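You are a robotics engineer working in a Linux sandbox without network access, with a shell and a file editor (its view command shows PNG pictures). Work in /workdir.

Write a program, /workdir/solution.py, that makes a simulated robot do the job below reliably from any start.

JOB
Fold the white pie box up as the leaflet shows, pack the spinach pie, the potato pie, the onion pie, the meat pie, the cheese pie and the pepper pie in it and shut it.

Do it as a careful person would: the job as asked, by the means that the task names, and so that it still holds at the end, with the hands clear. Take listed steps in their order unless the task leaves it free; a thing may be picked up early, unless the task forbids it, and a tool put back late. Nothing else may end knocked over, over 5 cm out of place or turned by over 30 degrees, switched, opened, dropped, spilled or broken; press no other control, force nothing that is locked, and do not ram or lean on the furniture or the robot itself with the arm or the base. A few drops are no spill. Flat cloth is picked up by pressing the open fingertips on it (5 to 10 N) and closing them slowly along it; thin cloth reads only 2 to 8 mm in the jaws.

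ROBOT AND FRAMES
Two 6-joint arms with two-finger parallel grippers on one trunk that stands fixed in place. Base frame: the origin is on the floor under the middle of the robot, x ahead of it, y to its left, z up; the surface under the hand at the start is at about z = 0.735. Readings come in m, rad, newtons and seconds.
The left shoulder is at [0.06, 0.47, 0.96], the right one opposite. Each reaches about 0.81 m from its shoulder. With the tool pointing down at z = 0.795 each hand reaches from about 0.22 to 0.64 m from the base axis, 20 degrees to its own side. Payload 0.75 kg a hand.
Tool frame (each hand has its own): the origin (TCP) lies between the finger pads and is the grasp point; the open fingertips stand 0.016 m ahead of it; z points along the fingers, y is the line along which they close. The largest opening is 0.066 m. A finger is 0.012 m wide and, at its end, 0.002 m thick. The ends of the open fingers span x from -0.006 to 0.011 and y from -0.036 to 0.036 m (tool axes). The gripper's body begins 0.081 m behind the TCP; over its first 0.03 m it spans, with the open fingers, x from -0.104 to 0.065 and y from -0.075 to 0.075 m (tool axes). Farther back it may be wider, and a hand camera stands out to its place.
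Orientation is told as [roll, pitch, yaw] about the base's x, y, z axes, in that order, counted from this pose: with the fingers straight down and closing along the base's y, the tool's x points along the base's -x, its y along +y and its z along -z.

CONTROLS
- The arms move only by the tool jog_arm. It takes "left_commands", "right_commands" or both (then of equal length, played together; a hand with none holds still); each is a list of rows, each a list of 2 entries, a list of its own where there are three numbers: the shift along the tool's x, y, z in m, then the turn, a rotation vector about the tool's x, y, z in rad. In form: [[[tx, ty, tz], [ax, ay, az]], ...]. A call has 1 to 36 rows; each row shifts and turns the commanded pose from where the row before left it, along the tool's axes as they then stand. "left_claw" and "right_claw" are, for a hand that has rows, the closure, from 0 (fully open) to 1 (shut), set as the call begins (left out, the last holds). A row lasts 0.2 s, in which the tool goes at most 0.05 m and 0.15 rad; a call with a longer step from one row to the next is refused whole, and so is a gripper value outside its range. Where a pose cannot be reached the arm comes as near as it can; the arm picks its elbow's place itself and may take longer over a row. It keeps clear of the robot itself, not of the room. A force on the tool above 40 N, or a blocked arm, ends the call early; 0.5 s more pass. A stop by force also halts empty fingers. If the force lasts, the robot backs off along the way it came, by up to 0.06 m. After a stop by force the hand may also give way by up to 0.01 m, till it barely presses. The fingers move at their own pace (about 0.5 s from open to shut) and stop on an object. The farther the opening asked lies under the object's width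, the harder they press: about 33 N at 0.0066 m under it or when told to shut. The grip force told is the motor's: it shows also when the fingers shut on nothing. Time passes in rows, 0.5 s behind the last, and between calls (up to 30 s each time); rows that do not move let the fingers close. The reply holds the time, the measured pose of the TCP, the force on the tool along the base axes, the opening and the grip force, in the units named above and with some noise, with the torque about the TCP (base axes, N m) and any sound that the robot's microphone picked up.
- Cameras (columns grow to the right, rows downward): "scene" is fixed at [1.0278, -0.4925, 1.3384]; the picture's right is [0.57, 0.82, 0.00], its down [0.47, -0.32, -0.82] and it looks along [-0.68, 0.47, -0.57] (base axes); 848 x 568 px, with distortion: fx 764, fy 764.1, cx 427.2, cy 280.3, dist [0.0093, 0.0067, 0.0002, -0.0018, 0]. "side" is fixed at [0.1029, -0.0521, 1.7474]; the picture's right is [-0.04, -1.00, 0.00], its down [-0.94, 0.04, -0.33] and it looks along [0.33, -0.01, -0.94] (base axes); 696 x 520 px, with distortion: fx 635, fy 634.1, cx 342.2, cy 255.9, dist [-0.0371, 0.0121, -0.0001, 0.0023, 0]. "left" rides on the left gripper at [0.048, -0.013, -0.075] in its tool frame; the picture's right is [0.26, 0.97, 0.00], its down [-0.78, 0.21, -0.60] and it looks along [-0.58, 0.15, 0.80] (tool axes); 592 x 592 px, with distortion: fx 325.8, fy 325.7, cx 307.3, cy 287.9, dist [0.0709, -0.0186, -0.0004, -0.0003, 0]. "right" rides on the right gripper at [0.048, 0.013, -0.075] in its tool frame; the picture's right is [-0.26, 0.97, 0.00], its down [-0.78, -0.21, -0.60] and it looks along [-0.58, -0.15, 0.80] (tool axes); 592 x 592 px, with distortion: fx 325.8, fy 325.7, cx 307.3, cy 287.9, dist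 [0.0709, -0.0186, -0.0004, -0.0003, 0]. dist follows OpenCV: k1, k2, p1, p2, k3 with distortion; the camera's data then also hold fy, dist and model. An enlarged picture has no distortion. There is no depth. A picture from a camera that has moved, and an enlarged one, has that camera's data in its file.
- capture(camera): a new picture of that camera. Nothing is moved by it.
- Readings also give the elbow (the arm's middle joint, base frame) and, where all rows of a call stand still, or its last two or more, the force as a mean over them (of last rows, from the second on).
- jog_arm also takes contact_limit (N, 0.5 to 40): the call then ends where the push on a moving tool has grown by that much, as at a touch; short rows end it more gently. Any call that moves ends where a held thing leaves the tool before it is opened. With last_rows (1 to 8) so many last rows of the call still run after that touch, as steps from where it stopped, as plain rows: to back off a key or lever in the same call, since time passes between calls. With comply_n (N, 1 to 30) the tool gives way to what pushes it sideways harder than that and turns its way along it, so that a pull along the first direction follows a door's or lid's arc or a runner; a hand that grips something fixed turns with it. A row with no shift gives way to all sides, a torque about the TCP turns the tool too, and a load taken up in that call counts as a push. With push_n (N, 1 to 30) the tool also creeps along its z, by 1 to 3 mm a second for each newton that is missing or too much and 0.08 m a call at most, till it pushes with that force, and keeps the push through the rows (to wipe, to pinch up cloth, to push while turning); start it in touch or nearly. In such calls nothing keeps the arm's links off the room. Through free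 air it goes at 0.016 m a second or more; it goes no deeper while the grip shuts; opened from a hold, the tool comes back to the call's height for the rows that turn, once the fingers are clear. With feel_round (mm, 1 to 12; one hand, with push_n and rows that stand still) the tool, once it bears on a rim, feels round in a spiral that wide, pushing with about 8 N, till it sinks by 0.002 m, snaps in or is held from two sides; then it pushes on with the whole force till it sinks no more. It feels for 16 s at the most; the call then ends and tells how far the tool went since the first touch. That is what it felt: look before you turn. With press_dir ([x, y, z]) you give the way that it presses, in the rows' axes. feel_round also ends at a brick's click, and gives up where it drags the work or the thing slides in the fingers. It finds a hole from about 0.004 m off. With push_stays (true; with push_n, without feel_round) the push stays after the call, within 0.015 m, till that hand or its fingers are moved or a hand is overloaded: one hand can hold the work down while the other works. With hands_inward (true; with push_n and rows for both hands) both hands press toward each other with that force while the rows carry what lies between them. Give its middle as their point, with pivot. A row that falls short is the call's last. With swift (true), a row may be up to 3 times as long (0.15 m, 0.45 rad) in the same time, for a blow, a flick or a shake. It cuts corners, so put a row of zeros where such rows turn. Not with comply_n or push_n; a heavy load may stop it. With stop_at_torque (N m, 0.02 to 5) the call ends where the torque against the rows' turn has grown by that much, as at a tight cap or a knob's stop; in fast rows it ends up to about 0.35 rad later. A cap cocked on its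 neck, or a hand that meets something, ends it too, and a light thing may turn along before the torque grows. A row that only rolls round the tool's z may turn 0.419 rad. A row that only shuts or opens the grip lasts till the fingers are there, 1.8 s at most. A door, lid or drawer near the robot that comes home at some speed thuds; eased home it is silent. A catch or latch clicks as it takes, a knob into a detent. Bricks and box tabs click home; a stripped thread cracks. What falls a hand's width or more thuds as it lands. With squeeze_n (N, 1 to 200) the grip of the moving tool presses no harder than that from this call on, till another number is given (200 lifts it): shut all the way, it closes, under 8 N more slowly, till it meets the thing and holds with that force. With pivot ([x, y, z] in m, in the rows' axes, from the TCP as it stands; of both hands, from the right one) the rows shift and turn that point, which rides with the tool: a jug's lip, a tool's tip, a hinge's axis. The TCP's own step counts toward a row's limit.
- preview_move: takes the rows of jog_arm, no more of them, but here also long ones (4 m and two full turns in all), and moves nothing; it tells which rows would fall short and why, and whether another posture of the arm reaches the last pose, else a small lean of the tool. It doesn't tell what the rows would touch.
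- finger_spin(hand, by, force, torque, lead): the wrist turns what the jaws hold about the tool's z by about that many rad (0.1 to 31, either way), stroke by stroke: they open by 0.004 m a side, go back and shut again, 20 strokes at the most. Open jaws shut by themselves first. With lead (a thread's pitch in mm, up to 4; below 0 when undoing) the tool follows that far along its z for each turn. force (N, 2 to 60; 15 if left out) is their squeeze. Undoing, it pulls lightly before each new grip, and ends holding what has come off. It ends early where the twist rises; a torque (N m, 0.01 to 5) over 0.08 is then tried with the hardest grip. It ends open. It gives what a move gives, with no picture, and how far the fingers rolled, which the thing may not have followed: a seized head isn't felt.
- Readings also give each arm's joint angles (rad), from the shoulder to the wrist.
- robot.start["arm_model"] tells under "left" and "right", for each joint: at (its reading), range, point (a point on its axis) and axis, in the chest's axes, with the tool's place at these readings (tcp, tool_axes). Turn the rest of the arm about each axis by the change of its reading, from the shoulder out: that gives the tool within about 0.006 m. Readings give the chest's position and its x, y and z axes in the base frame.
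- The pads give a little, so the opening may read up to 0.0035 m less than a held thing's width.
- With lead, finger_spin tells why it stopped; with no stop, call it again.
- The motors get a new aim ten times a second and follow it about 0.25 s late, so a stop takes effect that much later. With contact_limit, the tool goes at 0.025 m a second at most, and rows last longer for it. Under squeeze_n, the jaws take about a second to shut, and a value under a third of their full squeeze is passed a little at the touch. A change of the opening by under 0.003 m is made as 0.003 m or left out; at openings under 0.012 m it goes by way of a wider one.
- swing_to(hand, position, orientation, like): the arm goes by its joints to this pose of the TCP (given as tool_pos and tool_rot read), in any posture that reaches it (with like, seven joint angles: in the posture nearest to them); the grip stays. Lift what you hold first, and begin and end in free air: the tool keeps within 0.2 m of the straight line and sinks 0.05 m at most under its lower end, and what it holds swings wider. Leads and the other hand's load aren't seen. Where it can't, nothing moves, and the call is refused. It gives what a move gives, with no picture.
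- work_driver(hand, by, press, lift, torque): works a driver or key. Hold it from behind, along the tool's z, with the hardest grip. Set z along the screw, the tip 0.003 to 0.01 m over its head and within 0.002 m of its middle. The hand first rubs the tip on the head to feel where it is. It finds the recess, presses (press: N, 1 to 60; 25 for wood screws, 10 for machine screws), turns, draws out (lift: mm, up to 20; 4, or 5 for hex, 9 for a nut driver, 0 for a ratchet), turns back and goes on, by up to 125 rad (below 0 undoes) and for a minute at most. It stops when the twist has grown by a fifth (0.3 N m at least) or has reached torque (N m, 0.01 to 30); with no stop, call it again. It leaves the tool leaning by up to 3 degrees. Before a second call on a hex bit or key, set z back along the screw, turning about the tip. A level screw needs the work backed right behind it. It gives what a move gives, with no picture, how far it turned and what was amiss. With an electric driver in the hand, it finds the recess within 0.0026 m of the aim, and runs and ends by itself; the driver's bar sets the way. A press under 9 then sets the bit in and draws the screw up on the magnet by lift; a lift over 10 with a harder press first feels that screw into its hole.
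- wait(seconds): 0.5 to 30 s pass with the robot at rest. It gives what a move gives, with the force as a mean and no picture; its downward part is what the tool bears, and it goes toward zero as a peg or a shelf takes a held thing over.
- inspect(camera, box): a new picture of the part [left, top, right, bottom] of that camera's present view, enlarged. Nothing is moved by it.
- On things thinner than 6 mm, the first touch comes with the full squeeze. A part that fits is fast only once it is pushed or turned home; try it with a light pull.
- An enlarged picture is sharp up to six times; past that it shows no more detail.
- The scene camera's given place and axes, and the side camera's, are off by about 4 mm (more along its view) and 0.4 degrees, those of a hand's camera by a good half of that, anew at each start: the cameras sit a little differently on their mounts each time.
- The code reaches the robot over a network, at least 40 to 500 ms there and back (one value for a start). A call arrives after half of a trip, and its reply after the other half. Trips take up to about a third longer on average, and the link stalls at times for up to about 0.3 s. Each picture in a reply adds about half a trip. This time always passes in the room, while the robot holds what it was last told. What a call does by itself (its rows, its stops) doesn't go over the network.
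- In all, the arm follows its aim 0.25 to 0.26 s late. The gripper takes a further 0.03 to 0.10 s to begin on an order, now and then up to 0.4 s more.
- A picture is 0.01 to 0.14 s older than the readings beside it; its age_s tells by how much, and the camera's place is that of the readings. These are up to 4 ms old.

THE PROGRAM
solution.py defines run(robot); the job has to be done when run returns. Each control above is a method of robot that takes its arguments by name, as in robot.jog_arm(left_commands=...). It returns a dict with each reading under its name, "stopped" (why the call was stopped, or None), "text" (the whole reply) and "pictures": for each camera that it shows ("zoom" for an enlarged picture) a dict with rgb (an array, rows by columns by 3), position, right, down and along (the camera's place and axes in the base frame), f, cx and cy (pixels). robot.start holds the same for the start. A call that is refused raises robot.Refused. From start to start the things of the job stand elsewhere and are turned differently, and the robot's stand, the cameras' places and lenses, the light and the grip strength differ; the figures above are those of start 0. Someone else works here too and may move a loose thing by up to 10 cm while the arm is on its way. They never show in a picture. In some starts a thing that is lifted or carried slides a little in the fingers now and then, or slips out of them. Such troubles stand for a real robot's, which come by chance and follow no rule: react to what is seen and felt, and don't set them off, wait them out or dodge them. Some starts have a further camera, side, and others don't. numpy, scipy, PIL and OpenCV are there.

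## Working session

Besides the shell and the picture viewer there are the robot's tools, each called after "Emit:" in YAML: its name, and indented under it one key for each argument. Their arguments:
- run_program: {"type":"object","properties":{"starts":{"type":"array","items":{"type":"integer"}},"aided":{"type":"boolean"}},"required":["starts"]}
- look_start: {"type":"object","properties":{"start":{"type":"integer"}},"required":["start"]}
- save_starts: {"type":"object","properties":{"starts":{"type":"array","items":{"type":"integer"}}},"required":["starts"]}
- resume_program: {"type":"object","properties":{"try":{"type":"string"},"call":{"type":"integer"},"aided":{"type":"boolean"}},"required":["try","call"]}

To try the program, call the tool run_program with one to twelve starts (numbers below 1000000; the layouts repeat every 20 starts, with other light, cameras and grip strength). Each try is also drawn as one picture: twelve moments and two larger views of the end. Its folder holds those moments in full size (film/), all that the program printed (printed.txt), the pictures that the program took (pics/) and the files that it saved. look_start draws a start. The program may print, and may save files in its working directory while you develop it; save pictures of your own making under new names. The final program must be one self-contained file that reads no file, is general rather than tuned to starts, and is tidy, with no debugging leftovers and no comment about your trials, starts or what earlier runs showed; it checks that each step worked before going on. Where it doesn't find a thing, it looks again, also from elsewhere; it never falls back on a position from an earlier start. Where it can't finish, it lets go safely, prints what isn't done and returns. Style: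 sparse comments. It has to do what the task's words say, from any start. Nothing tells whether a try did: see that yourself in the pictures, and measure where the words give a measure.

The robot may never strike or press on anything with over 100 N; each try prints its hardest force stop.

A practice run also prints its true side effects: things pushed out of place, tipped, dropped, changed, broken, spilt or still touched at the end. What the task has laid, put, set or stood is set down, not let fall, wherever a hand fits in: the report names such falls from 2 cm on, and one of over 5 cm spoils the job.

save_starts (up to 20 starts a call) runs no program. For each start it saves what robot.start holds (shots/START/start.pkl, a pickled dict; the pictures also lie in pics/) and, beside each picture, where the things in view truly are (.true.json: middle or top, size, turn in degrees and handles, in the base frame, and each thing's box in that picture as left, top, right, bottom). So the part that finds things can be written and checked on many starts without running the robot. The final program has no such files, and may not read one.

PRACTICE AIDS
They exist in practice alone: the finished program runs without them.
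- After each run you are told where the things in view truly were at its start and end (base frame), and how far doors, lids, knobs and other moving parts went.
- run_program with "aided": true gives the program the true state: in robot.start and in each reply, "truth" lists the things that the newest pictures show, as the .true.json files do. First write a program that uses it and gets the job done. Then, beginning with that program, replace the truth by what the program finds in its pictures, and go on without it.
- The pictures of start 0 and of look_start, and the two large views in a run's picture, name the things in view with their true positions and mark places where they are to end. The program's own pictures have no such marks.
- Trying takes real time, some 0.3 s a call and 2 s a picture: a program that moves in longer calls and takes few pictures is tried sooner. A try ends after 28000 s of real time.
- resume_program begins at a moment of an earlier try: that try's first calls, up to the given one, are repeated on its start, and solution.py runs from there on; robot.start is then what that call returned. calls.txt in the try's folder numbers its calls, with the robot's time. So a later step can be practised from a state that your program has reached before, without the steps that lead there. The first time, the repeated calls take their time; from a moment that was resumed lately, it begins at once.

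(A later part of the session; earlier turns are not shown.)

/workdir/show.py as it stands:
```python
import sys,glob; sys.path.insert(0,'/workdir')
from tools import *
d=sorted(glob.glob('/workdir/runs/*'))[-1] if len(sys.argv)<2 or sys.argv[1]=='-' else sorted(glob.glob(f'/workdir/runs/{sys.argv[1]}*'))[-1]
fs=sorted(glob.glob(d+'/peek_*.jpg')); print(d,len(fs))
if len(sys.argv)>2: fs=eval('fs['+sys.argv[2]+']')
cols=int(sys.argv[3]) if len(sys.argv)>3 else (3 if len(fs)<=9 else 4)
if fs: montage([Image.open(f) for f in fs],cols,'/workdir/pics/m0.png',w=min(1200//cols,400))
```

```bash
cd /workdir && ls && wc -l src/*.py && cat build.sh go.sh res.sh
```

```text
__pycache__
build.sh
dry.py
go.sh
pics
pnp.pkl
res.sh
runs
shots
show.py
solution.py
src
start0
t_blank.py
t_cal.py
t_fing.py
t_fr2.py
t_fr3.py
t_fric.py
t_n.py
t_pnp.py
t_tr.py
tools.py
   96 src/a_core.py
  129 src/b_box.py
  115 src/c_see.py
  187 src/d_arm.py
   64 src/e_cal.py
   50 src/f_job.py
  163 src/x_dev.py
   17 src/x_exp.py
   40 src/x_exp1.py
   29 src/x_exp2.py
   14 src/x_exp3.py
   15 src/x_fric.py
  919 total
#!/bin/bash
# build.sh [checkpoint.pkl]
cd /workdir; cat src/[a-w]_*.py src/x_dev.py > solution.py
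if [ -n "$1" ]; then echo "STATE='$(base64 -w0 $1)'" >> solution.py; python3 -c "import pickle;print('call',pickle.load(open('$1','rb'))[0])"; fi
cat ${2:-src/x_exp.py} >> solution.py; python3 -m py_compile solution.py
#!/bin/bash
cd /workdir; ./build.sh "$@"; python3 dry.py 2>&1 | grep -E "line .* in experiment|Trouble:|dry ok|Error" | tail -3
#!/bin/bash
cd /workdir; tail -n ${N:-80} $(ls -d runs/* | tail -1)/log.txt | cut -c1-260; python3 show.py "$@"
```

```bash
cd /workdir && cat src/a_core.py src/b_box.py src/d_arm.py
```

```text
import numpy as np
import cv2
from scipy.optimize import least_squares
from scipy.spatial.transform import Rotation as Rot

DOWN = np.diag([-1.0, 1.0, -1.0])
TIP = 0.016
EX, EY, EZ = np.eye(3)


def rotv(v):
    return cv2.Rodrigues(np.asarray(v, float))[0]


def logr(R):
    return Rot.from_matrix(R).as_rotvec()


def unit(v):
    v = np.asarray(v, float)
    return v / np.linalg.norm(v)


def pose(p, R=np.eye(3)):
    T = np.eye(4)
    T[:3, :3], T[:3, 3] = R, p
    return T


def inv(T):
    return pose(-T[:3, :3].T @ T[:3, 3], T[:3, :3].T)


def apply(T, P):
    return np.asarray(P, float) @ T[:3, :3].T + T[:3, 3]


def turn_about(point, axis, angle):
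    R = rotv(np.asarray(axis, float) * angle)
    return pose(point - R @ point, R)


def blend(A, B, s):
    return pose(A[:3, 3] + s * (B[:3, 3] - A[:3, 3]), A[:3, :3] @ rotv(s * logr(A[:3, :3].T @ B[:3, :3])))


def line(A, B, step=0.03, turn=0.12):
    n = max(np.linalg.norm(B[:3, 3] - A[:3, 3]) / step, np.linalg.norm(logr(A[:3, :3].T @ B[:3, :3])) / turn)
    n = max(1, int(np.ceil(n - 1e-9)))
    return [blend(A, B, (i + 1) / n) for i in range(n)]


def aim(heading, lean, roll=0.0):
    """Tool axes: fingers lean from straight down toward the heading; the camera is below them at roll 0."""
    h, l, r = np.radians([heading, lean, roll])
    return rotv(EZ * h) @ rotv(-EY * l) @ DOWN @ rotv(EZ * r)


class Chain:
    """Kinematics of one arm from the robot's own description."""

    def __init__(self, model, chest):
        keep = [0, 1, 3, 4, 5, 6]
        self.keep = keep
        self.at = np.array(model['at'])[keep]
        self.range = np.array(model['range'])[keep]
        self.point = np.array(model['point'])[keep] + chest
        self.axis = np.array([unit(model['axis'][i]) for i in keep])
        u, _, vt = np.linalg.svd(np.array(model['tool_axes']).T)
        self.home = pose(np.array(model['tcp']) + chest, u @ vt)

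    def frames(self, q):
        T, pts, axes = np.eye(4), [], []
        for p, a, d in zip(self.point, self.axis, q - self.at):
            pts.append(apply(T, p))
            axes.append(T[:3, :3] @ a)
            T = T @ turn_about(p, a, d)
        return T @ self.home, np.array(pts), np.array(axes)

    def fk(self, q):
        return self.frames(q)[0]

    def jac(self, q):
        T, pts, axes = self.frames(q)
        return T, np.vstack([np.cross(axes, T[:3, 3] - pts).T, axes.T])

    def ik(self, goal, q):
        q = np.array(q, float)
        for _ in range(60):
            T, J = self.jac(q)
            e = np.r_[goal[:3, 3] - T[:3, 3], logr(goal[:3, :3] @ T[:3, :3].T)]
            if np.abs(e).max() < 1e-4:
                break
            d = J.T @ np.linalg.solve(J @ J.T + 1e-4 * np.eye(6), e)
            q = np.clip(q + d * min(1, 0.3 / np.abs(d).max()), *self.range.T)
        return q, np.abs(e).max()


# The blank, in mm: u across it, v along it toward the lid; the origin is in the middle of the floor panel.
CARD = 0.003


def _mirror(points):
    return [(-u, v) for u, v in reversed(points)]


def _panels():
    def both(half):
        return half + _mirror(half)

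    panels = {
        'floor': (None, None, both([(91.5, -96.5), (91.5, 96.5)])),
        'front': ('floor', ((0, -96.5), (-1, 0)), both([(92.7, -140.5), (92.7, -96.5)])),
        'top': ('front', ((0, -139.5), (-1, 0)), both([(88.4, -146.3), (88.8, -140.5)])),
        'inner': ('top', ((0, -146.3), (-1, 0)), both([(85.5, -188.5), (88.4, -146.3)])),
        'back': ('floor', ((0, 96.5), (1, 0)), both([(91.3, 96.5), (91.3, 139.7)])),
        'lid': ('back', ((0, 139.5), (1, 0)), both([(87.6, 139.7), (87.6, 322.2)])),
        'lip': ('lid', ((0, 321.5), (1, 0)), both([(81.5, 322.2), (70.3, 356.2)])),
    }
    for s in (1, -1):
        def side(points):
            return points if s > 0 else _mirror(points)
        panels['side', s] = ('floor', ((91.5 * s, 0), (0, -s)),
                             side([(91.5, -93.5), (134.4, -93.5), (134.4, 93.5), (91.5, 93.5)]))
        panels['ear', s] = (('side', s), ((0, -93.3), (-1, 0)),
                            side([(94.8, -149.7), (122.4, -149.7), (132.3, -130.2), (132.3, -93.5), (94.8, -93.5)]))
        panels['heel', s] = (('side', s), ((0, 93.3), (1, 0)),
                             side([(94.8, 93.5), (132.3, 93.5), (132.3, 123.2), (122.2, 143), (94.8, 143)]))
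        panels['wing', s] = ('lid', ((86.5 * s, 0), (0, -s)),
                             side([(87.6, 146), (96, 149), (104.5, 156), (113, 167.3), (121.6, 183), (121.6, 302),
                                   (87.6, 315)]))
    out = {}
    for name, (parent, hinge, outline) in panels.items():
        if hinge:
            hinge = (np.r_[hinge[0], 0] / 1000, np.r_[hinge[1], 0.0])
        out[name] = (parent, hinge, np.array(outline) / 1000)
    return out


PANELS = _panels()
SLOTS = [np.array([(a, -93), (a, -88.2), (b, -88.2), (b, -93)]) / 1000 for a, b in ((32.2, 68.5), (-68.5, -32.2))]
TABS = [np.array([(a, -188.5), (a + 1.5, -191.4), (b - 1.5, -191.4), (b, -188.5)]) / 1000
        for a, b in ((32.5, 68.5), (-68.5, -32.5))]


def panel_frames(angles):
    """Each panel's pose in the box frame for fold angles in degrees."""
    frames = {}
    for name, (parent, hinge, _) in PANELS.items():
        if parent is None:
            frames[name] = np.eye(4)
        else:
            frames[name] = frames[parent] @ turn_about(*hinge, np.radians(angles.get(name, 0.0)))
    return frames


def _inside(outline, xy, margin=0.0):
    edge = np.roll(outline, -1, 0) - outline
    normal = np.c_[edge[:, 1], -edge[:, 0]] / np.linalg.norm(edge, axis=1)[:, None]
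    return (xy @ normal.T - (outline * normal).sum(1) < margin).all(1)


def _free_edges(step=0.004):
    """Points along the cut edges of each panel, with their outward normals."""
    out = {}
    for name, (_, _, outline) in PANELS.items():
        loops = [outline] + (SLOTS if name == 'floor' else TABS if name == 'inner' else [])
        pts, normals = [], []
        for loop in loops:
            for a, b in zip(loop, np.roll(loop, -1, 0)):
                length = np.linalg.norm(b - a)
                n = int(round(length / step))
                for i in range(n):
                    pts.append(a + (b - a) * (i + 0.5) / n)
                    normals.append(np.array([b[1] - a[1], a[0] - b[0]]) / length)
        pts, normals = np.array(pts), np.array(normals)
        beyond = pts + 0.0004 * normals
        joined = np.any([_inside(p[2], beyond) for p in PANELS.values()] + [_inside(t, beyond) for t in TABS], 0)
        joined &= ~np.any([_inside(s[::-1], beyond) for s in SLOTS], 0)
        out[name] = (pts, normals, ~joined)
    return out


EDGES = _free_edges()


class View:
    """One picture with its lens; T is the camera's pose as the robot gives it."""

    def __init__(self, picture):
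        self.rgb = picture['rgb']
        axes = np.c_[picture['right'], picture['down'], picture['along']]
        u, _, vt = np.linalg.svd(axes)
        self.T = pose(picture['position'], u @ vt)
        self.f = np.array([picture['f'], picture.get('fy', picture['f'])])
        self.c = np.array([picture['cx'], picture['cy']])
        dist = picture.get('dist')
        self.dist = np.zeros(5) if dist is None else np.asarray(dist, float)
        self.size = np.array(self.rgb.shape[1::-1])

    def pixels(self, P):
        """Pixels of points given in the camera's frame."""
        z = np.maximum(P[..., 2], 1e-3)
        x, y = np.clip(P[..., 0] / z, -1.3, 1.3), np.clip(P[..., 1] / z, -1.3, 1.3)
        k1, k2, p1, p2, k3 = self.dist
        r2 = x * x + y * y
        g = 1 + r2 * (k1 + r2 * (k2 + r2 * k3))
        xd = x * g + 2 * p1 * x * y + p2 * (r2 + 2 * x * x)
        yd = y * g + p1 * (r2 + 2 * y * y) + 2 * p2 * x * y
        return np.stack([xd, yd], -1) * self.f + self.c

    def rays(self, px):
        K = np.array([[self.f[0], 0, self.c[0]], [0, self.f[1], self.c[1]], [0, 0, 1]])
        xy = cv2.undistortPoints(np.asarray(px, float).reshape(-1, 1, 2), K, self.dist).reshape(-1, 2)
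        return np.c_[xy, np.ones(len(xy))]

    def within(self, px, margin=2):
        return ((px >= margin) & (px <= self.size - 1 - margin)).all(-1)


def sample(image, px):
    px = px.astype(np.float32)
    flat = px.reshape(-1, px.shape[-2], 2)
    out = cv2.remap(image, flat[..., 0], flat[..., 1], cv2.INTER_LINEAR, borderMode=cv2.BORDER_REPLICATE)
    return out.reshape(px.shape[:-1] + image.shape[2:])


STIFFNESS = np.array([140.0, 265.0, 227.0, 10.0, 37.0, 10.0])


# By how much a joint trails its aim: a bias, its friction, and the growth of both with the hand's reach.
LAG = np.array([[0, 2.3, 0, 0], [-8, 20, -48, 26], [0, 6.7, 0, 0], [0, 3, 0, 0], [0, 3.8, 0, 0], [0, 3, 0, 0]]) / 1000
LAG_SPREAD = np.array([[1.5, 0.6, 0, 0], [5, 1.5, 20, 4], [4, 0.7, 15, 0], [8, 0.5, 0, 0], [4, 0.6, 0, 0], [8, 0.5, 0, 0]]) / 1000


class Trouble(Exception):
    pass


class Arm:
    """One arm: its command, what it reads, where it truly is, and the friction by which it trails."""

    def __init__(self, name, start):
        self.name = name
        self.chain = Chain(start['arm_model'][name], np.array(start['chest position']))
        self.offset, self.base, self.hand = np.zeros(6), np.eye(4), np.eye(4)
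        self.lag, self.lag_cov = LAG.copy(), np.array([np.diag(s) ** 2 for s in LAG_SPREAD])
        self.heading, self.touch = np.zeros(6), TIP * EZ
        self.take(start)
        self.cmd, self.q_cmd, self.q_goal = self.read.copy(), self.q.copy(), self.q.copy()
        self.mount = inv(self.read) @ View(start['pictures'][name]).T

    def take(self, reply):
        self.read = pose(reply[self.name + '_tool_pos'],
                         Rot.from_euler('xyz', reply[self.name + '_tool_rot']).as_matrix() @ DOWN)
        self.q = self.chain.ik(self.read, np.array(reply[self.name + '_joint angles'])[self.chain.keep])[0]
        self.opening = reply[self.name + '_opening']

    def true(self, q):
        return self.base @ self.chain.fk(q + self.offset) @ self.hand

    @property
    def at(self):
        return self.true(self.q)

    @property
    def goal(self):
        return self.true(self.q_goal)

    @property
    def camera(self):
        return self.at @ self.mount

    def set_errors(self, x):
        self.offset, self.base, self.hand = x[:6], pose(x[6:9], rotv(x[9:12])), pose(x[12:15], rotv(x[15:18]))

    def solve(self, T, q):
        q, miss = self.chain.ik(inv(self.base) @ T @ inv(self.hand), q + self.offset)
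        return q - self.offset, miss

    def posture(self, T):
        """Joint angles for a pose with the elbow up and the wrist bent down; None if there are none."""
        for roll in (0.0, 2.0, -2.0):
            q, miss = self.solve(T, np.array([0.7, 0.6, 1.4, 0.0, 1.0, roll]))
            if miss < 0.001 and q[4] > 0:
                return q
        return None

    def joints(self, path):
        """Joint angles along a path of true poses."""
        out, q = [], self.q_goal
        for T in path:
            q, miss = self.solve(T, q)
            if miss > 0.004:
                raise Trouble(f'the {self.name} hand cannot reach {T[:3, 3].round(3).tolist()} {q.round(2).tolist()}')
            out.append(q)
        return out

    def aims(self, qs, forces):
        """Joint aims that lead each moving joint by its friction, and by the force that the fingertips are to give."""
        out = []
        for q, force in zip(qs, forces):
            self.heading = np.clip(self.heading + (q - self.q_goal) / 0.001, -1, 1)
            self.q_goal, self.force = q, np.asarray(force, float)
            T, J = self.chain.jac(q)
            give = J.T @ np.r_[force, np.cross(T[:3, :3] @ self.touch, force)] / STIFFNESS
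            if force[2] < -1:
                self.heading[1:3] = np.sign(give[1:3])
            out.append(q + (self.lag * self.lag_terms(J)).sum(1) + give)
        return out

    def lag_terms(self, J):
        reach = -J[2, 1] - 0.48
        return np.c_[np.ones(6), self.heading, np.full(6, reach), self.heading * reach]

    def learn(self):
        """Updates the friction estimate after a move through free air."""
        for j, h in enumerate(self.lag_terms(self.chain.jac(self.q)[1])):
            P = self.lag_cov[j] + np.diag([LAG_SPREAD[j, 0] * 0.35, 0, 0, 0]) ** 2
            noise = 0.002 if abs(self.moved[j]) > 0.003 else 0.002 + self.lag[j, 1]
            gain = P @ h / (h @ P @ h + noise ** 2)
            self.lag[j] += gain * np.clip(self.q_cmd[j] - self.q[j] - h @ self.lag[j], -0.03, 0.03)
            self.lag_cov[j] = P - np.outer(gain, h @ P)


def padded(items, count):
    return items + [items[-1]] * (count - len(items))


class Rig:
    """Both arms, moved in true poses."""

    def __init__(self, robot):
        self.robot = robot
        self.left, self.right = Arm('left', robot.start), Arm('right', robot.start)
        self.arms = (self.left, self.right)
        self.reply = robot.start

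    def take(self, reply):
        self.reply = reply
        for arm in self.arms:
            arm.take(reply)

    def play(self, joints, claws=None, forces=None, free=True, rest=1, **options):
        """Plays lists of joint angles, one a row, for one arm or both."""
        count = max(len(qs) for qs in joints.values())
        aims, before = {}, {arm: arm.q for arm in joints}
        for arm, qs in joints.items():
            push = list(np.reshape((forces or {}).get(arm, np.zeros(3)), (-1, 3)))
            aims[arm] = [arm.q_cmd] + arm.aims(padded(qs, count + rest), padded(push, count + rest))
        rows = {arm: [] for arm in joints}
        for i in range(count + rest):
            parts = 1
            for arm, qs in aims.items():
                D = inv(arm.chain.fk(qs[i])) @ arm.chain.fk(qs[i + 1])
                parts = max(parts, np.linalg.norm(D[:3, 3]) / 0.045, np.linalg.norm(logr(D[:3, :3])) / 0.135)
            parts = int(np.ceil(parts))
            for arm, qs in aims.items():
                for k in range(parts):
                    arm.q_cmd = qs[i] + (qs[i + 1] - qs[i]) * (k + 1) / parts
                    T = arm.chain.fk(arm.q_cmd)
                    D, arm.cmd = inv(arm.cmd) @ T, T
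                    rows[arm].append([D[:3, 3].tolist(), logr(D[:3, :3]).tolist()])
        for first in range(0, max(len(r) for r in rows.values()), 36):
            call = {arm.name + '_commands': r[first:first + 36] for arm, r in rows.items()}
            call.update({arm.name + '_claw': float(c) for arm, c in (claws or {}).items()})
            self.take(self.robot.jog_arm(**call, **options))
            if self.reply['stopped'] or 'out of reach' in self.reply['text']:
                log('stopped:', str(self.reply['stopped'])[:90], self.reply['text'][:300])
                for arm in joints:
                    arm.cmd, arm.q_cmd, arm.q_goal = arm.read.copy(), arm.q.copy(), arm.q.copy()
                    arm.lag_cov[:, 0, 0] += 0.006 ** 2
                return False
        if free and not forces:
            for arm in joints:
                arm.moved = arm.q - before[arm]
                arm.learn()
        return True

    def follow(self, paths, **options):
        return self.play({arm: arm.joints(path) for arm, path in paths.items()}, **options)

    def go(self, arm, *stops, step=0.03, claw=None, force=None, **options):
        """Moves one hand in straight lines through the given poses."""
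        path, T = [], arm.goal
        for stop in stops:
            path += line(T, stop, step, min(0.12, step * 8))
            T = stop
        return self.follow({arm: path}, claws=None if claw is None else {arm: claw},
                           forces=None if force is None else {arm: force}, **options)

    def swing(self, goals, claws=None, rest=1):
        """Moves hands to poses by their joints; for free air."""
        ends = {arm: arm.posture(T) for arm, T in goals.items()}
        for arm, q in ends.items():
            if q is None:
                raise Trouble(f'the {arm.name} hand cannot reach {np.round(goals[arm][:3, 3], 3)}')
        n = max(int(np.max(np.abs(q - arm.q_goal) / [0.06, 0.06, 0.08, 0.12, 0.12, 0.12])) + 1 for arm, q in ends.items())
        return self.play({arm: list(np.linspace(arm.q_goal, q, n + 1)[1:]) for arm, q in ends.items()}, claws, rest=rest)

    def settle(self, arm, T, within=0.0012, tries=3):
        for _ in range(tries):
            if np.linalg.norm(arm.at[:3, 3] - T[:3, 3]) < within:
                break
            arm.q_goal = arm.q.copy()
            self.go(arm, T, step=0.01)

    def grip(self, arm, claw, rows=3, **options):
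        return self.play({arm: [arm.q_goal] * rows}, claws={arm: claw}, free=False, rest=0, **options)

    def picture(self, name):
        return View(self.robot.capture(camera=name)['pictures'][name])
```

```bash
cd /workdir && cat src/c_see.py src/e_cal.py src/f_job.py src/x_dev.py src/x_exp.py; cat dry.py show.py tools.py
```

```text
def edge_peaks(strength, steps):
    """Sub-pixel place and height of the strongest response in each row."""
    k = np.clip(strength.argmax(1), 1, strength.shape[1] - 2)
    i = np.arange(len(k))
    a, b, c = strength[i, k - 1], strength[i, k], strength[i, k + 1]
    shift = np.clip(0.5 * (a - c) / np.minimum(a - 2 * b + c, -1e-6), -1, 1)
    return steps[k] + shift * (steps[1] - steps[0]), b


def finger_edges(opening):
    """Points on the outline that the fingers show to their own camera, and the outline's direction there."""
    pts, along = [], []
    near, far = np.array([0.0079, opening / 2, TIP]), np.array([-0.0016, opening / 2, TIP])
    for s in (-1, 1):
        for start, way, spread, flip in ((near, -EX, np.linspace(0.0015, 0.008, 7), 1),
                                         (far, np.array([-0.357, 0.096, -1]), np.linspace(0.002, 0.035, 12), 1),
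                                         (near + 0.0031 * EY, np.array([0.201, 0.438, -1]),
                                          np.linspace(0.002, 0.025, 10), -1)):
            pts += [(start + way * t) * [1, s, 1] for t in spread]
            along += [way * [1, s, 1] * flip * s] * len(spread)
    return np.array(pts), np.array(along)


def fit_mount(views, mount, opening):
    """Corrects the camera's place on the hand by where the open fingers appear."""
    P, along = finger_edges(opening)
    X, t = inv(mount), np.zeros(3)
    images = [cv2.GaussianBlur(v.rgb[..., 0].astype(np.float32), (0, 0), 0.7) for v in views]
    for reach in (22, 14, 8, 4, 3):
        px = views[0].pixels(apply(X, P + t))
        d = views[0].pixels(apply(X, P + t + along * 0.0005)) - px
        n = np.c_[-d[:, 1], d[:, 0]] / np.linalg.norm(d, axis=1)[:, None]
        steps = np.arange(-reach - 1, reach + 1.1, 0.5)
        found = []
        for image in images:
            profile = np.minimum(sample(image, px[:, None] + steps[:, None] * n[:, None]), 200)
            rise = (profile[:, 4:] - profile[:, :-4]) * (profile[:, :-4].min(1, keepdims=True) < 80)
            found.append(edge_peaks(rise * np.clip((130 - profile[:, :-4]) / 30, 0, 1), steps[2:-2]))

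        def misfit(x):
            moved = ((views[0].pixels(apply(X, P + x)) - px) * n).sum(1)
            return np.r_[np.concatenate([(moved - at)[height > 20] for at, height in found]), x / 0.01]
        t = least_squares(misfit, t, loss='cauchy', f_scale=max(0.4, reach / 6), x_scale=0.001).x
    return pose(-t) @ mount


def card_votes(view, camera, P):
    """+1 where the points P look like white card, -1 where like wood, 0 where hidden or unseen."""
    Q = apply(inv(camera), P)
    px = view.pixels(Q)
    rgb = sample(cv2.GaussianBlur(view.rgb, (0, 0), 1), px).astype(np.float32) + 4
    vote = np.clip((0.72 - np.log(rgb[..., 0] / rgb[..., 2])) / 0.2, -1, 1)
    lit = np.where(vote > 0, np.clip((rgb[..., 1] - 85) / 30, 0, 1), np.clip((rgb[..., 0] - 65) / 25, 0, 1))
    return vote * lit * (view.within(px) & (Q[..., 2] > 0.03))


def find_blank(views, table):
    """Rough place of the flat blank from (view, camera pose) pairs, and how well it matches (0 to 1)."""
    cell, half = 0.005, 80
    xs, ys = np.arange(-0.25, 1.1, cell), np.arange(-0.7, 0.85, cell)
    P = np.stack(list(np.meshgrid(xs, ys)) + [np.full((len(ys), len(xs)), table + CARD)], -1)
    votes = np.clip(sum(card_votes(v, T, P) for v, T in views), -1, 1).astype(np.float32)
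    best = (-1.0, None)
    for yaw in np.radians(np.arange(-180, 180, 3)):
        R = rotv(EZ * yaw)[:2, :2]
        shape = np.zeros((2 * half + 1,) * 2, np.uint8)
        for _, _, outline in PANELS.values():
            cv2.fillConvexPoly(shape, np.round((outline @ R.T / cell + half) * 16).astype(np.int32), 1, shift=4)
        disc = cv2.getStructuringElement(cv2.MORPH_ELLIPSE, (11, 11))
        ring, core = cv2.dilate(shape, disc) - shape, cv2.erode(shape, disc)
        kernel = (shape - 0.7 * core - ring).astype(np.float32)
        _, score, _, (i, j) = cv2.minMaxLoc(cv2.matchTemplate(votes, kernel, cv2.TM_CCORR))
        score /= np.abs(kernel).sum()
        if score > best[0]:
            best = (score, pose([xs[i + half], ys[j + half], table + CARD / 2], rotv(EZ * yaw)))
    return best[1], best[0]


FLAT_POINTS = np.vstack([np.c_[p[cut], np.full(cut.sum(), CARD / 2)] for p, _, cut in EDGES.values()])
FLAT_NORMALS = np.vstack([np.c_[n[cut], np.zeros(cut.sum())] for _, n, cut in EDGES.values()])


def image_normals(view, Q, along, outward):
    px = view.pixels(Q)
    d = view.pixels(Q + 0.0005 * along) - px
    n = np.c_[d[:, 1], -d[:, 0]] / (np.linalg.norm(d, axis=1)[:, None] + 1e-9)
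    return px, n * np.where(((view.pixels(Q + 0.0005 * outward) - px) * n).sum(1) < 0, -1, 1)[:, None]


def fit_flat(view, C, reaches=(40, 30, 20, 12, 8, 5, 4, 3)):
    """Fits C, the flat blank's pose in the camera's frame, to its outline; also gives the matched edge points."""
    image = cv2.GaussianBlur(view.rgb.astype(np.float32), (0, 0), 0.7)
    for reach in reaches:
        Q = apply(C, FLAT_POINTS)
        px, n = image_normals(view, Q, np.cross(EZ, FLAT_NORMALS) @ C[:3, :3].T, FLAT_NORMALS @ C[:3, :3].T)
        steps = np.arange(-reach - 3, reach + 3.1, 0.5)
        profile = sample(image, px[:, None] + steps[:, None] * n[:, None])
        beyond = profile[:, np.minimum(np.arange(len(steps) - 4) + 10, len(steps) - 1)]
        wood = (beyond[..., 0] > (55 if reach > 5 else 42)) & (beyond[..., 0] > 1.45 * beyond[..., 2])
        drop = (profile[:, :-4, 2] - profile[:, 4:, 2]) * (1 - 0.3 * np.abs(steps[2:-2]) / reach)
        at, height = edge_peaks(drop * (wood | (reach < 6) & (beyond[..., 0] > 60)), steps[2:-2])
        target = px + at[:, None] * n
        ok = (height > 22) & view.within(target, 4) & view.within(px, 4) & (Q[:, 2] > 0.03)
        P, target, n = FLAT_POINTS[ok], target[ok], n[ok]

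        def misfit(x):
            moved = view.pixels(apply(pose(x[:3], rotv(x[3:])) @ C, P))
            return np.r_[((moved - target) * n).sum(1), x[:3] * (reach * 100 if reach > 8 else 50), x[3:] * 10]
        fit = least_squares(misfit, np.zeros(6), loss='cauchy', f_scale=max(0.6, reach / 5),
                            x_scale=[0.001] * 3 + [0.005] * 3, max_nfev=15)
        C = pose(fit.x[:3], rotv(fit.x[3:])) @ C
    good = np.abs(fit.fun[:-6]) < 1.0
    return C, (P[good], target[good], n[good]), good.mean() if len(good) else 0.0


TABLE = 0.735
ERROR_SPREAD = np.array([0.03, 0.03, 0.03, 0.07, 0.07, 0.07] + [0.006] * 3 + [0.008] * 3 + [0.0004] * 3 + [0.004] * 3)


def flat_pose(x, y, yaw):
    return pose([x, y, TABLE + CARD / 2], rotv(EZ * yaw))


def yaw_of(T):
    return np.arctan2(T[1, 0], T[0, 0])


class Survey:
    """Finds the arms' errors, and the blank's place, from the hands' pictures of the flat blank."""

    def __init__(self, arms):
        self.arms = arms
        self.errors = {arm: np.zeros(len(ERROR_SPREAD)) for arm in arms}
        self.places, self.shots = [], []

    def moved(self, box):
        self.places.append(np.array([box[0, 3], box[1, 3], yaw_of(box)]))

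    @property
    def box(self):
        return flat_pose(*self.places[-1])

    def add(self, arm, view, guess, reaches):
        """Takes a picture in if the outline fits it; gives the blank's pose in the camera's frame, or None."""
        C, (P, target, n), share = fit_flat(view, inv(arm.camera) @ guess, reaches)
        if share < 0.85 or len(P) < 80:
            return None

        def misfit(x):
            return ((view.pixels(apply(C @ pose(x[:3], rotv(x[3:])), P)) - target) * n).sum(1)
        J = np.array([misfit(1e-5 * e) - misfit(-1e-5 * e) for e in np.eye(6)]).T / 2e-5
        centre = apply(inv(C), np.zeros(3))
        A = np.block([[np.eye(3), np.cross(np.eye(3), centre).T * -1], [np.zeros((3, 3)), np.eye(3)]])
        cov = np.linalg.inv(J.T @ J + np.eye(6)) + A @ np.diag([0.0005] * 3 + [0.002] * 3) ** 2 @ A.T
        self.shots.append((arm, arm.q.copy(), len(self.places) - 1, C, np.linalg.cholesky(np.linalg.inv(cov)).T))
        return C

    def solve(self):
        size = len(ERROR_SPREAD)

        def unpack(x):
            for i, arm in enumerate(self.arms):
                self.errors[arm] = x[i * size:(i + 1) * size] * ERROR_SPREAD
                arm.set_errors(self.errors[arm])
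            return x[2 * size:].reshape(-1, 3)

        def misfit(x):
            places = unpack(x)
            out = [x[:2 * size], (places - self.places).ravel()]
            for arm, q, place, C, weight in self.shots:
                D = inv(arm.true(q) @ arm.mount @ C) @ flat_pose(*places[place])
                out.append(weight @ np.r_[D[:3, 3], logr(D[:3, :3])])
            return np.concatenate(out)
        x = np.r_[np.concatenate([self.errors[arm] / ERROR_SPREAD for arm in self.arms]), np.ravel(self.places)]
        fit = least_squares(misfit, x, loss='soft_l1', f_scale=2.5, x_scale='jac', max_nfev=15)
        self.places = list(unpack(fit.x))
        return np.sqrt(np.mean(fit.fun[len(x):] ** 2))


FINGER = np.array([0.0031, 0.0, TIP])
PARK = {'left': pose([0.33, 0.36, 0.98], aim(-40, 0)), 'right': pose([0.33, -0.33, 0.98], aim(40, 0))}


class Job:
    def __init__(self, robot):
        self.rig = Rig(robot)
        self.left, self.right = self.rig.arms
        self.fixed = {name: View(p) for name, p in robot.start['pictures'].items() if name in ('scene', 'side')}
        self.survey = Survey(self.rig.arms)
        self.box = None

    def calibrate(self):
        rig, survey = self.rig, self.survey
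        views = [View(p) for p in rig.robot.start['pictures'].values()]
        self.box, score = find_blank([(v, v.T) for v in views], TABLE)
        survey.moved(self.box)
        for arm, s, other in ((self.left, 1, self.right), (self.right, -1, self.left)):
            rig.swing({other: PARK[other.name]})
            seen = []
            x0, y0 = min(self.box[0, 3], 0.45), self.box[1, 3] if s > 0 else min(self.box[1, 3] - 0.04, 0.0)
            for x, y, z, heading, lean, roll in ((-0.09, 0.02, 0.95, -15, 5, 0), (-0.06, 0.07, 0.88, -10, 15, 0),
                                                 (-0.02, 0.02, 0.86, -50, 20, -100), (0.03, -0.03, 0.87, -70, 25, -160),
                                                 (0.05, 0.0, 0.86, -70, 30, -30), (-0.02, 0.0, 0.86, -90, 25, 0),
                                                 (-0.06, 0.08, 0.87, -125, 20, 20)):
                rig.swing({arm: pose([x0 + x, y0 + y * s, z], aim(heading * s, lean, roll * s))}, rest=2)
                view = rig.picture(arm.name)
                seen.append(view)
                if len(seen) == 1:
                    arm.mount = fit_mount(seen, inv(arm.read) @ view.T, arm.opening)
                    guess = find_blank([(view, arm.camera)], TABLE)[0]
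                else:
                    guess = survey.box
                if survey.add(arm, view, guess, (30, 20, 12, 8, 5, 4, 3)) is not None:
                    rms = survey.solve()
                    log(arm.name, len(survey.shots), round(rms, 2), survey.places[-1] * [1000, 1000, 57.3])
            arm.mount = fit_mount(seen, arm.mount, arm.opening)
            survey.solve()
            log(arm.name, survey.errors[arm] * 1000)
        self.box = survey.box

    def tip(self, u, v, z, R, point=FINGER):
        """The tool pose that puts a point of the fingers at (u, v) on the box and z over the table, in mm."""
        R = self.box[:3, :3] @ R
        return pose(apply(self.box, [u / 1000, v / 1000, z / 1000 - CARD / 2]) - R @ point, R)

    def where(self, arm, point=FINGER):
        return (apply(inv(self.box), apply(arm.at, point)) + [0, 0, CARD / 2]) * 1000


import pickle, base64, json, time
from PIL import Image
LOG = open('log.txt', 'w')
np.set_printoptions(suppress=True, precision=1, linewidth=200)


def log(*a):
    print(*a, file=LOG, flush=True)


class Counted:
    def __init__(self, robot, n=0):
        self.robot, self.n, self.start, self.Refused, self.truth = robot, n, robot.start, robot.Refused, {}

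    def __getattr__(self, name):
        def call(**kw):
            r = getattr(self.robot, name)(**kw)
            self.n += 1
            for t in r.get('truth') or []:
                self.truth[t['name'].replace('white pie box', '').strip()] = dict(t, n=self.n)
            heard = [l for l in r['text'].splitlines() if any(w in l.lower() for w in ('sound', 'hear', 'click', 'thud', 'crack'))]
            if heard:
                log('#', self.n, heard)
            return r
        return call


def checkpoint(job, name):
    robot, job.rig.robot = job.rig.robot, None
    reply, job.rig.reply = job.rig.reply, None
    for v in job.fixed.values():
        v.rgb = None
    pickle.dump((robot.n, flatten(job)), open(f'ck_{name}.pkl', 'wb'))
    job.rig.robot, job.rig.reply = robot, reply
    log('CHECKPOINT', name, robot.n)


def flatten(job):
    import io

    class P(pickle.Pickler):
        def persistent_id(self, o):
            return o.__name__ if isinstance(o, type) and globals().get(o.__name__) is o and o.__name__ in OWN else None
    f = io.BytesIO()
    P(f, 2).dump(job)
    return f.getvalue()


OWN = ('Job', 'Rig', 'Arm', 'Chain', 'View', 'Survey', 'Tracker')


def restore(robot, text):
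    import io

    class U(pickle.Unpickler):
        def persistent_load(self, name):
            return globals()[name]
    n, blob = pickle.loads(base64.b64decode(text))
    job = U(io.BytesIO(blob)).load()
    job.rig.robot = Counted(robot, n)
    for a in job.rig.arms:
        if a.lag.shape[1] == 2:
            old, a.lag, a.lag_cov = a.lag, LAG.copy(), np.array([np.diag(s) ** 2 for s in LAG_SPREAD])
            a.lag[:, 0] = old[:, 0]
            a.touch = TIP * EZ
    return job


def peek(job, tag, centre=(0, 0, 0), span=0.2, cam='side'):
    """Enlarged picture round a point of the box, and the true angles."""
    r = job.rig.robot
    v = job.fixed[cam]
    Q = apply(inv(v.T), apply(job.box, np.array(centre) / 1000))
    c, w = v.pixels(Q), v.f[0] * span / Q[2]
    box = [int(max(0, c[0] - w)), int(max(0, c[1] - w * .75)), int(min(v.size[0], c[0] + w)), int(min(v.size[1], c[1] + w * .75))]
    im = r.inspect(camera=cam, box=box)['pictures']['zoom']['rgb'].copy()
    now = {k: t['now'] for k, t in r.truth.items() if 'now' in t and t['n'] == r.n and abs(t['now']) > 0.4}
    b = r.truth.get('', {})
    cv2.putText(im, f'{r.n} {tag}', (5, 22), 0, 0.7, (0, 255, 0), 2)
    Image.fromarray(im).save(f'peek_{r.n:04d}.jpg', quality=88)
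    log('@', r.n, tag, b.get('centre'), b.get('yaw'), b.get('tilt'), now)


TRACE = []
_take = Rig.take


def _traced(self, reply):
    _take(self, reply)
    for a in self.arms:
        TRACE.append((self.robot.n if hasattr(self.robot, 'n') else 0, a.name, a.q_cmd.copy(), a.q.copy(), a.chain.jac(a.q)[1],
                      np.r_[reply.get(a.name + '_mean force', reply[a.name + '_ft_force']), reply[a.name + '_wrist_torque']]))


Rig.take = _traced


def run(robot):
    try:
        experiment(robot)
    except Exception:
        import traceback
        log(traceback.format_exc())
        print('EXC')
    pickle.dump(TRACE, open('trace.pkl', 'wb'))


def handpeek(job, arm, tag, centre, span=0.03):
    if not hasattr(job, 'lens'):
        job.lens = {}
    if arm.name not in job.lens:
        job.lens[arm.name] = View(job.rig.robot.capture(camera=arm.name)['pictures'][arm.name])
    v = job.lens[arm.name]
    v.T, v.rgb = arm.camera, None
    job.fixed[arm.name] = v
    peek(job, tag, centre, span, arm.name)
    del job.fixed[arm.name]




def crease(job, name, at, angles={}):
    """Frame on a crease: x outward in the parent's plane, z to its inside."""
    parent, (p, axis), _ = PANELS[name]
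    y = -axis
    along = np.abs(axis)
    return job.box @ panel_frames(angles)[parent] @ pose(p + along * at / 1000, np.c_[np.cross(y, EZ), y, EZ])


def hand(K, tilt, skew, flip):
    R0 = np.c_[flip * EY, flip * EX, -EZ]
    return K[:3, :3] @ rotv(-EY * np.radians(tilt)) @ rotv(EX * np.radians(skew)) @ R0


def put(K, xyz, R, point):
    return pose(apply(K, np.array(xyz) / 1000) - R @ point, R)


def loc(K, arm, point):
    return apply(inv(K), apply(arm.at, point)) * 1000


def wforce(arm, K=np.eye(4)):
    T, J = arm.chain.jac(arm.q)
    tau = STIFFNESS * (arm.q_cmd - arm.q - (arm.lag * arm.lag_terms(J)).sum(1))
    r = T[:3, :3] @ arm.touch
    A = J.T @ np.vstack([np.eye(3), np.cross(r, np.eye(3)).T])
    W = np.array([1 / .4, 1 / 4., 1 / 1.5, 1 / .05, 1 / .15, 1 / .05])
    return K[:3, :3].T @ np.linalg.lstsq(A * W[:, None], tau * W, rcond=None)[0]


def wtorque(arm, K=np.eye(4)):
    """Moment that the wrist gives about its centre."""
    T, J = arm.chain.jac(arm.q)
    tau = STIFFNESS * (arm.q_cmd - arm.q - (arm.lag * arm.lag_terms(J)).sum(1))
    return (K[:3, :3].T @ np.linalg.solve(J[3:, 3:].T, tau[3:]) * 100).round()


def truebox(job):
    t = job.rig.robot.truth['']
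    job.box = flat_pose(t['centre'][0], t['centre'][1], np.radians(t['yaw']))


def experiment(robot):
    job=restore(robot,STATE); rig=job.rig; W=job.right; H=job.left
    name=('ear',-1); C=(-110,-100,20)
    K=crease(job,name,-118)
    mid=np.array([0.0079,0,TIP])
    R=job.box[:3,:3]@aim(75,50)
    see=lambda tag: peek(job,tag,C,0.08,'side')
    at=lambda t,r=32: put(K,(r*np.cos(np.radians(t))+4*np.sin(np.radians(t)),0,max(3,r*np.sin(np.radians(t))-4*np.cos(np.radians(t)))),R,mid)
    def arc(a,b): rig.follow({W:[at(t) for t in np.linspace(a,b,int(abs(b-a)/8)+2)[1:]]},forces={W:[0,0,0]})
    for th,hold in ((95,0),(95,5),(95,10),(95,30),(95,60),(95,120)):
        arc(10,th)
        for k in range(-(-hold//30)): rig.robot.wait(seconds=min(hold,30))
        see(f'{th} {hold}'); log(rig.reply['t']); arc(th,10); see('off')
    for k in range(2): rig.robot.wait(seconds=30)
    see('later')
# kinematic dry run of an experiment that starts from a checkpoint
import os,sys,runpy,numpy as np
os.makedirs('/tmp/dry',exist_ok=True); os.chdir('/tmp/dry')
src=open('/workdir/solution.py').read()
G={'__name__':'sol'}; exec(compile(src,'solution.py','exec'),G)
class Fake:
    Refused=Exception; start={}; n=0; rows=0
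    def reply(self):
        r={'t':0,'text':'','stopped':None,'pictures':{'zoom':{'rgb':np.zeros((30,40,3),np.uint8)}}}
        for a in JOB.rig.arms:
            T=a.chain.fk(a.q_goal); q=np.zeros(7); q[a.chain.keep]=a.q_goal
            r[a.name+'_tool_pos']=T[:3,3]; r[a.name+'_tool_rot']=G['Rot'].from_matrix(T[:3,:3]@G['DOWN']).as_euler('xyz')
            r[a.name+'_joint angles']=q; r[a.name+'_opening']=self.op.get(a.name,a.opening)
            r[a.name+'_ft_force']=np.zeros(3); r[a.name+'_grip_force']=0; r[a.name+'_wrist_torque']=np.zeros(3)
        return r
    op={}
    def jog_arm(self,**k):
        self.n+=1; self.rows+=max(len(k.get(h+'_commands',[])) for h in('left','right'))
        for h in('left','right'):
            if h+'_claw' in k: self.op[h]=0.066*(1-k[h+'_claw']) if 'squeeze_n' not in k else 0.06
        return self.reply()
    def wait(self,**k): return self.reply()
    def inspect(self,**k): return self.reply()
_r=G['restore']
def restore(robot,text):
    global JOB
    JOB=_r(robot,text); return JOB
G['restore']=restore
G['truebox']=G['log']=lambda *a:None; G['checkpoint']=lambda *a:None
G['peek']=G['handpeek']=lambda *a,**k:None
_a=G['Arm'].aims; M={}
def aims(self,qs,forces):
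    m=M.setdefault(self.name,[np.full(6,9.),np.full(6,-9.)]); m[0]=np.minimum(m[0],np.min(qs,0)); m[1]=np.maximum(m[1],np.max(qs,0))
    return _a(self,qs,forces)
G['Arm'].aims=aims
f=Fake(); G['experiment'](f); np.set_printoptions(precision=2); print('dry ok',f.n,'calls',f.rows,'rows',M)
import sys,glob; sys.path.insert(0,'/workdir')
from tools import *
d=sorted(glob.glob('/workdir/runs/*'))[-1] if len(sys.argv)<2 or sys.argv[1]=='-' else sorted(glob.glob(f'/workdir/runs/{sys.argv[1]}*'))[-1]
fs=sorted(glob.glob(d+'/peek_*.jpg')); print(d,len(fs))
if len(sys.argv)>2: fs=eval('fs['+sys.argv[2]+']')
cols=int(sys.argv[3]) if len(sys.argv)>3 else (3 if len(fs)<=9 else 4)
if fs: montage([Image.open(f) for f in fs],cols,'/workdir/pics/m0.png',w=min(1200//cols,400))
import pickle, json, numpy as np, cv2
from PIL import Image
def load(s): return pickle.load(open(f'/workdir/shots/{s}/start.pkl','rb'))
def truth(s):
    import glob
    out={}
    for f in glob.glob(f'/workdir/shots/{s}/pics/*.true.json'):
        for t in json.load(open(f))['things']: out[t['name']]=t
    return out
def montage(ims, cols, path, w=None):
    ims=[np.asarray(i) for i in ims]
    if w: ims=[cv2.resize(i,(w,int(i.shape[0]*w/i.shape[1])),interpolation=cv2.INTER_AREA) for i in ims]
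    H=max(i.shape[0] for i in ims);W=max(i.shape[1] for i in ims)
    rows=(len(ims)+cols-1)//cols
    out=np.zeros((rows*H,cols*W,3),np.uint8)
    for k,i in enumerate(ims):
        if i.ndim==2: i=np.dstack([i]*3)
        out[(k//cols)*H:(k//cols)*H+i.shape[0],(k%cols)*W:(k%cols)*W+i.shape[1]]=i[...,:3]
    Image.fromarray(out).save(path)
def loadpic(path):
    j=json.load(open(path.replace('.png','.json')))
    p={k:(np.array(v) if isinstance(v,list) else v) for k,v in j.items()}
    p['rgb']=np.array(Image.open(path).convert('RGB'))
    return p
def project(p,P):
    P=np.asarray(P,float); d=P-p['position']
    z=d@p['along']; x=d@p['right']/z; y=d@p['down']/z
    if p.get('dist') is not None:
        k1,k2,p1,p2,k3=p['dist']; r2=x*x+y*y; f=1+k1*r2+k2*r2*r2+k3*r2**3
        x,y=x*f+2*p1*x*y+p2*(r2+2*x*x), y*f+p1*(r2+2*y*y)+2*p2*x*y
    return np.stack([p['f']*x+p['cx'],p.get('fy',p['f'])*y+p['cy']],-1)
def ortho(p,c,yaw,z,ur,vr,res):
    a=np.radians(yaw); ex=np.array([np.cos(a),np.sin(a),0]); ey=np.array([-np.sin(a),np.cos(a),0])
    u=np.arange(ur[0],ur[1],res); v=np.arange(vr[0],vr[1],res)
    V,U=np.meshgrid(v,u)
    P=np.array([c[0],c[1],z])+U[...,None]*ex+V[...,None]*ey
    q=project(p,P).astype(np.float32)
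    return cv2.remap(p['rgb'],q[...,0],q[...,1],cv2.INTER_CUBIC)
```

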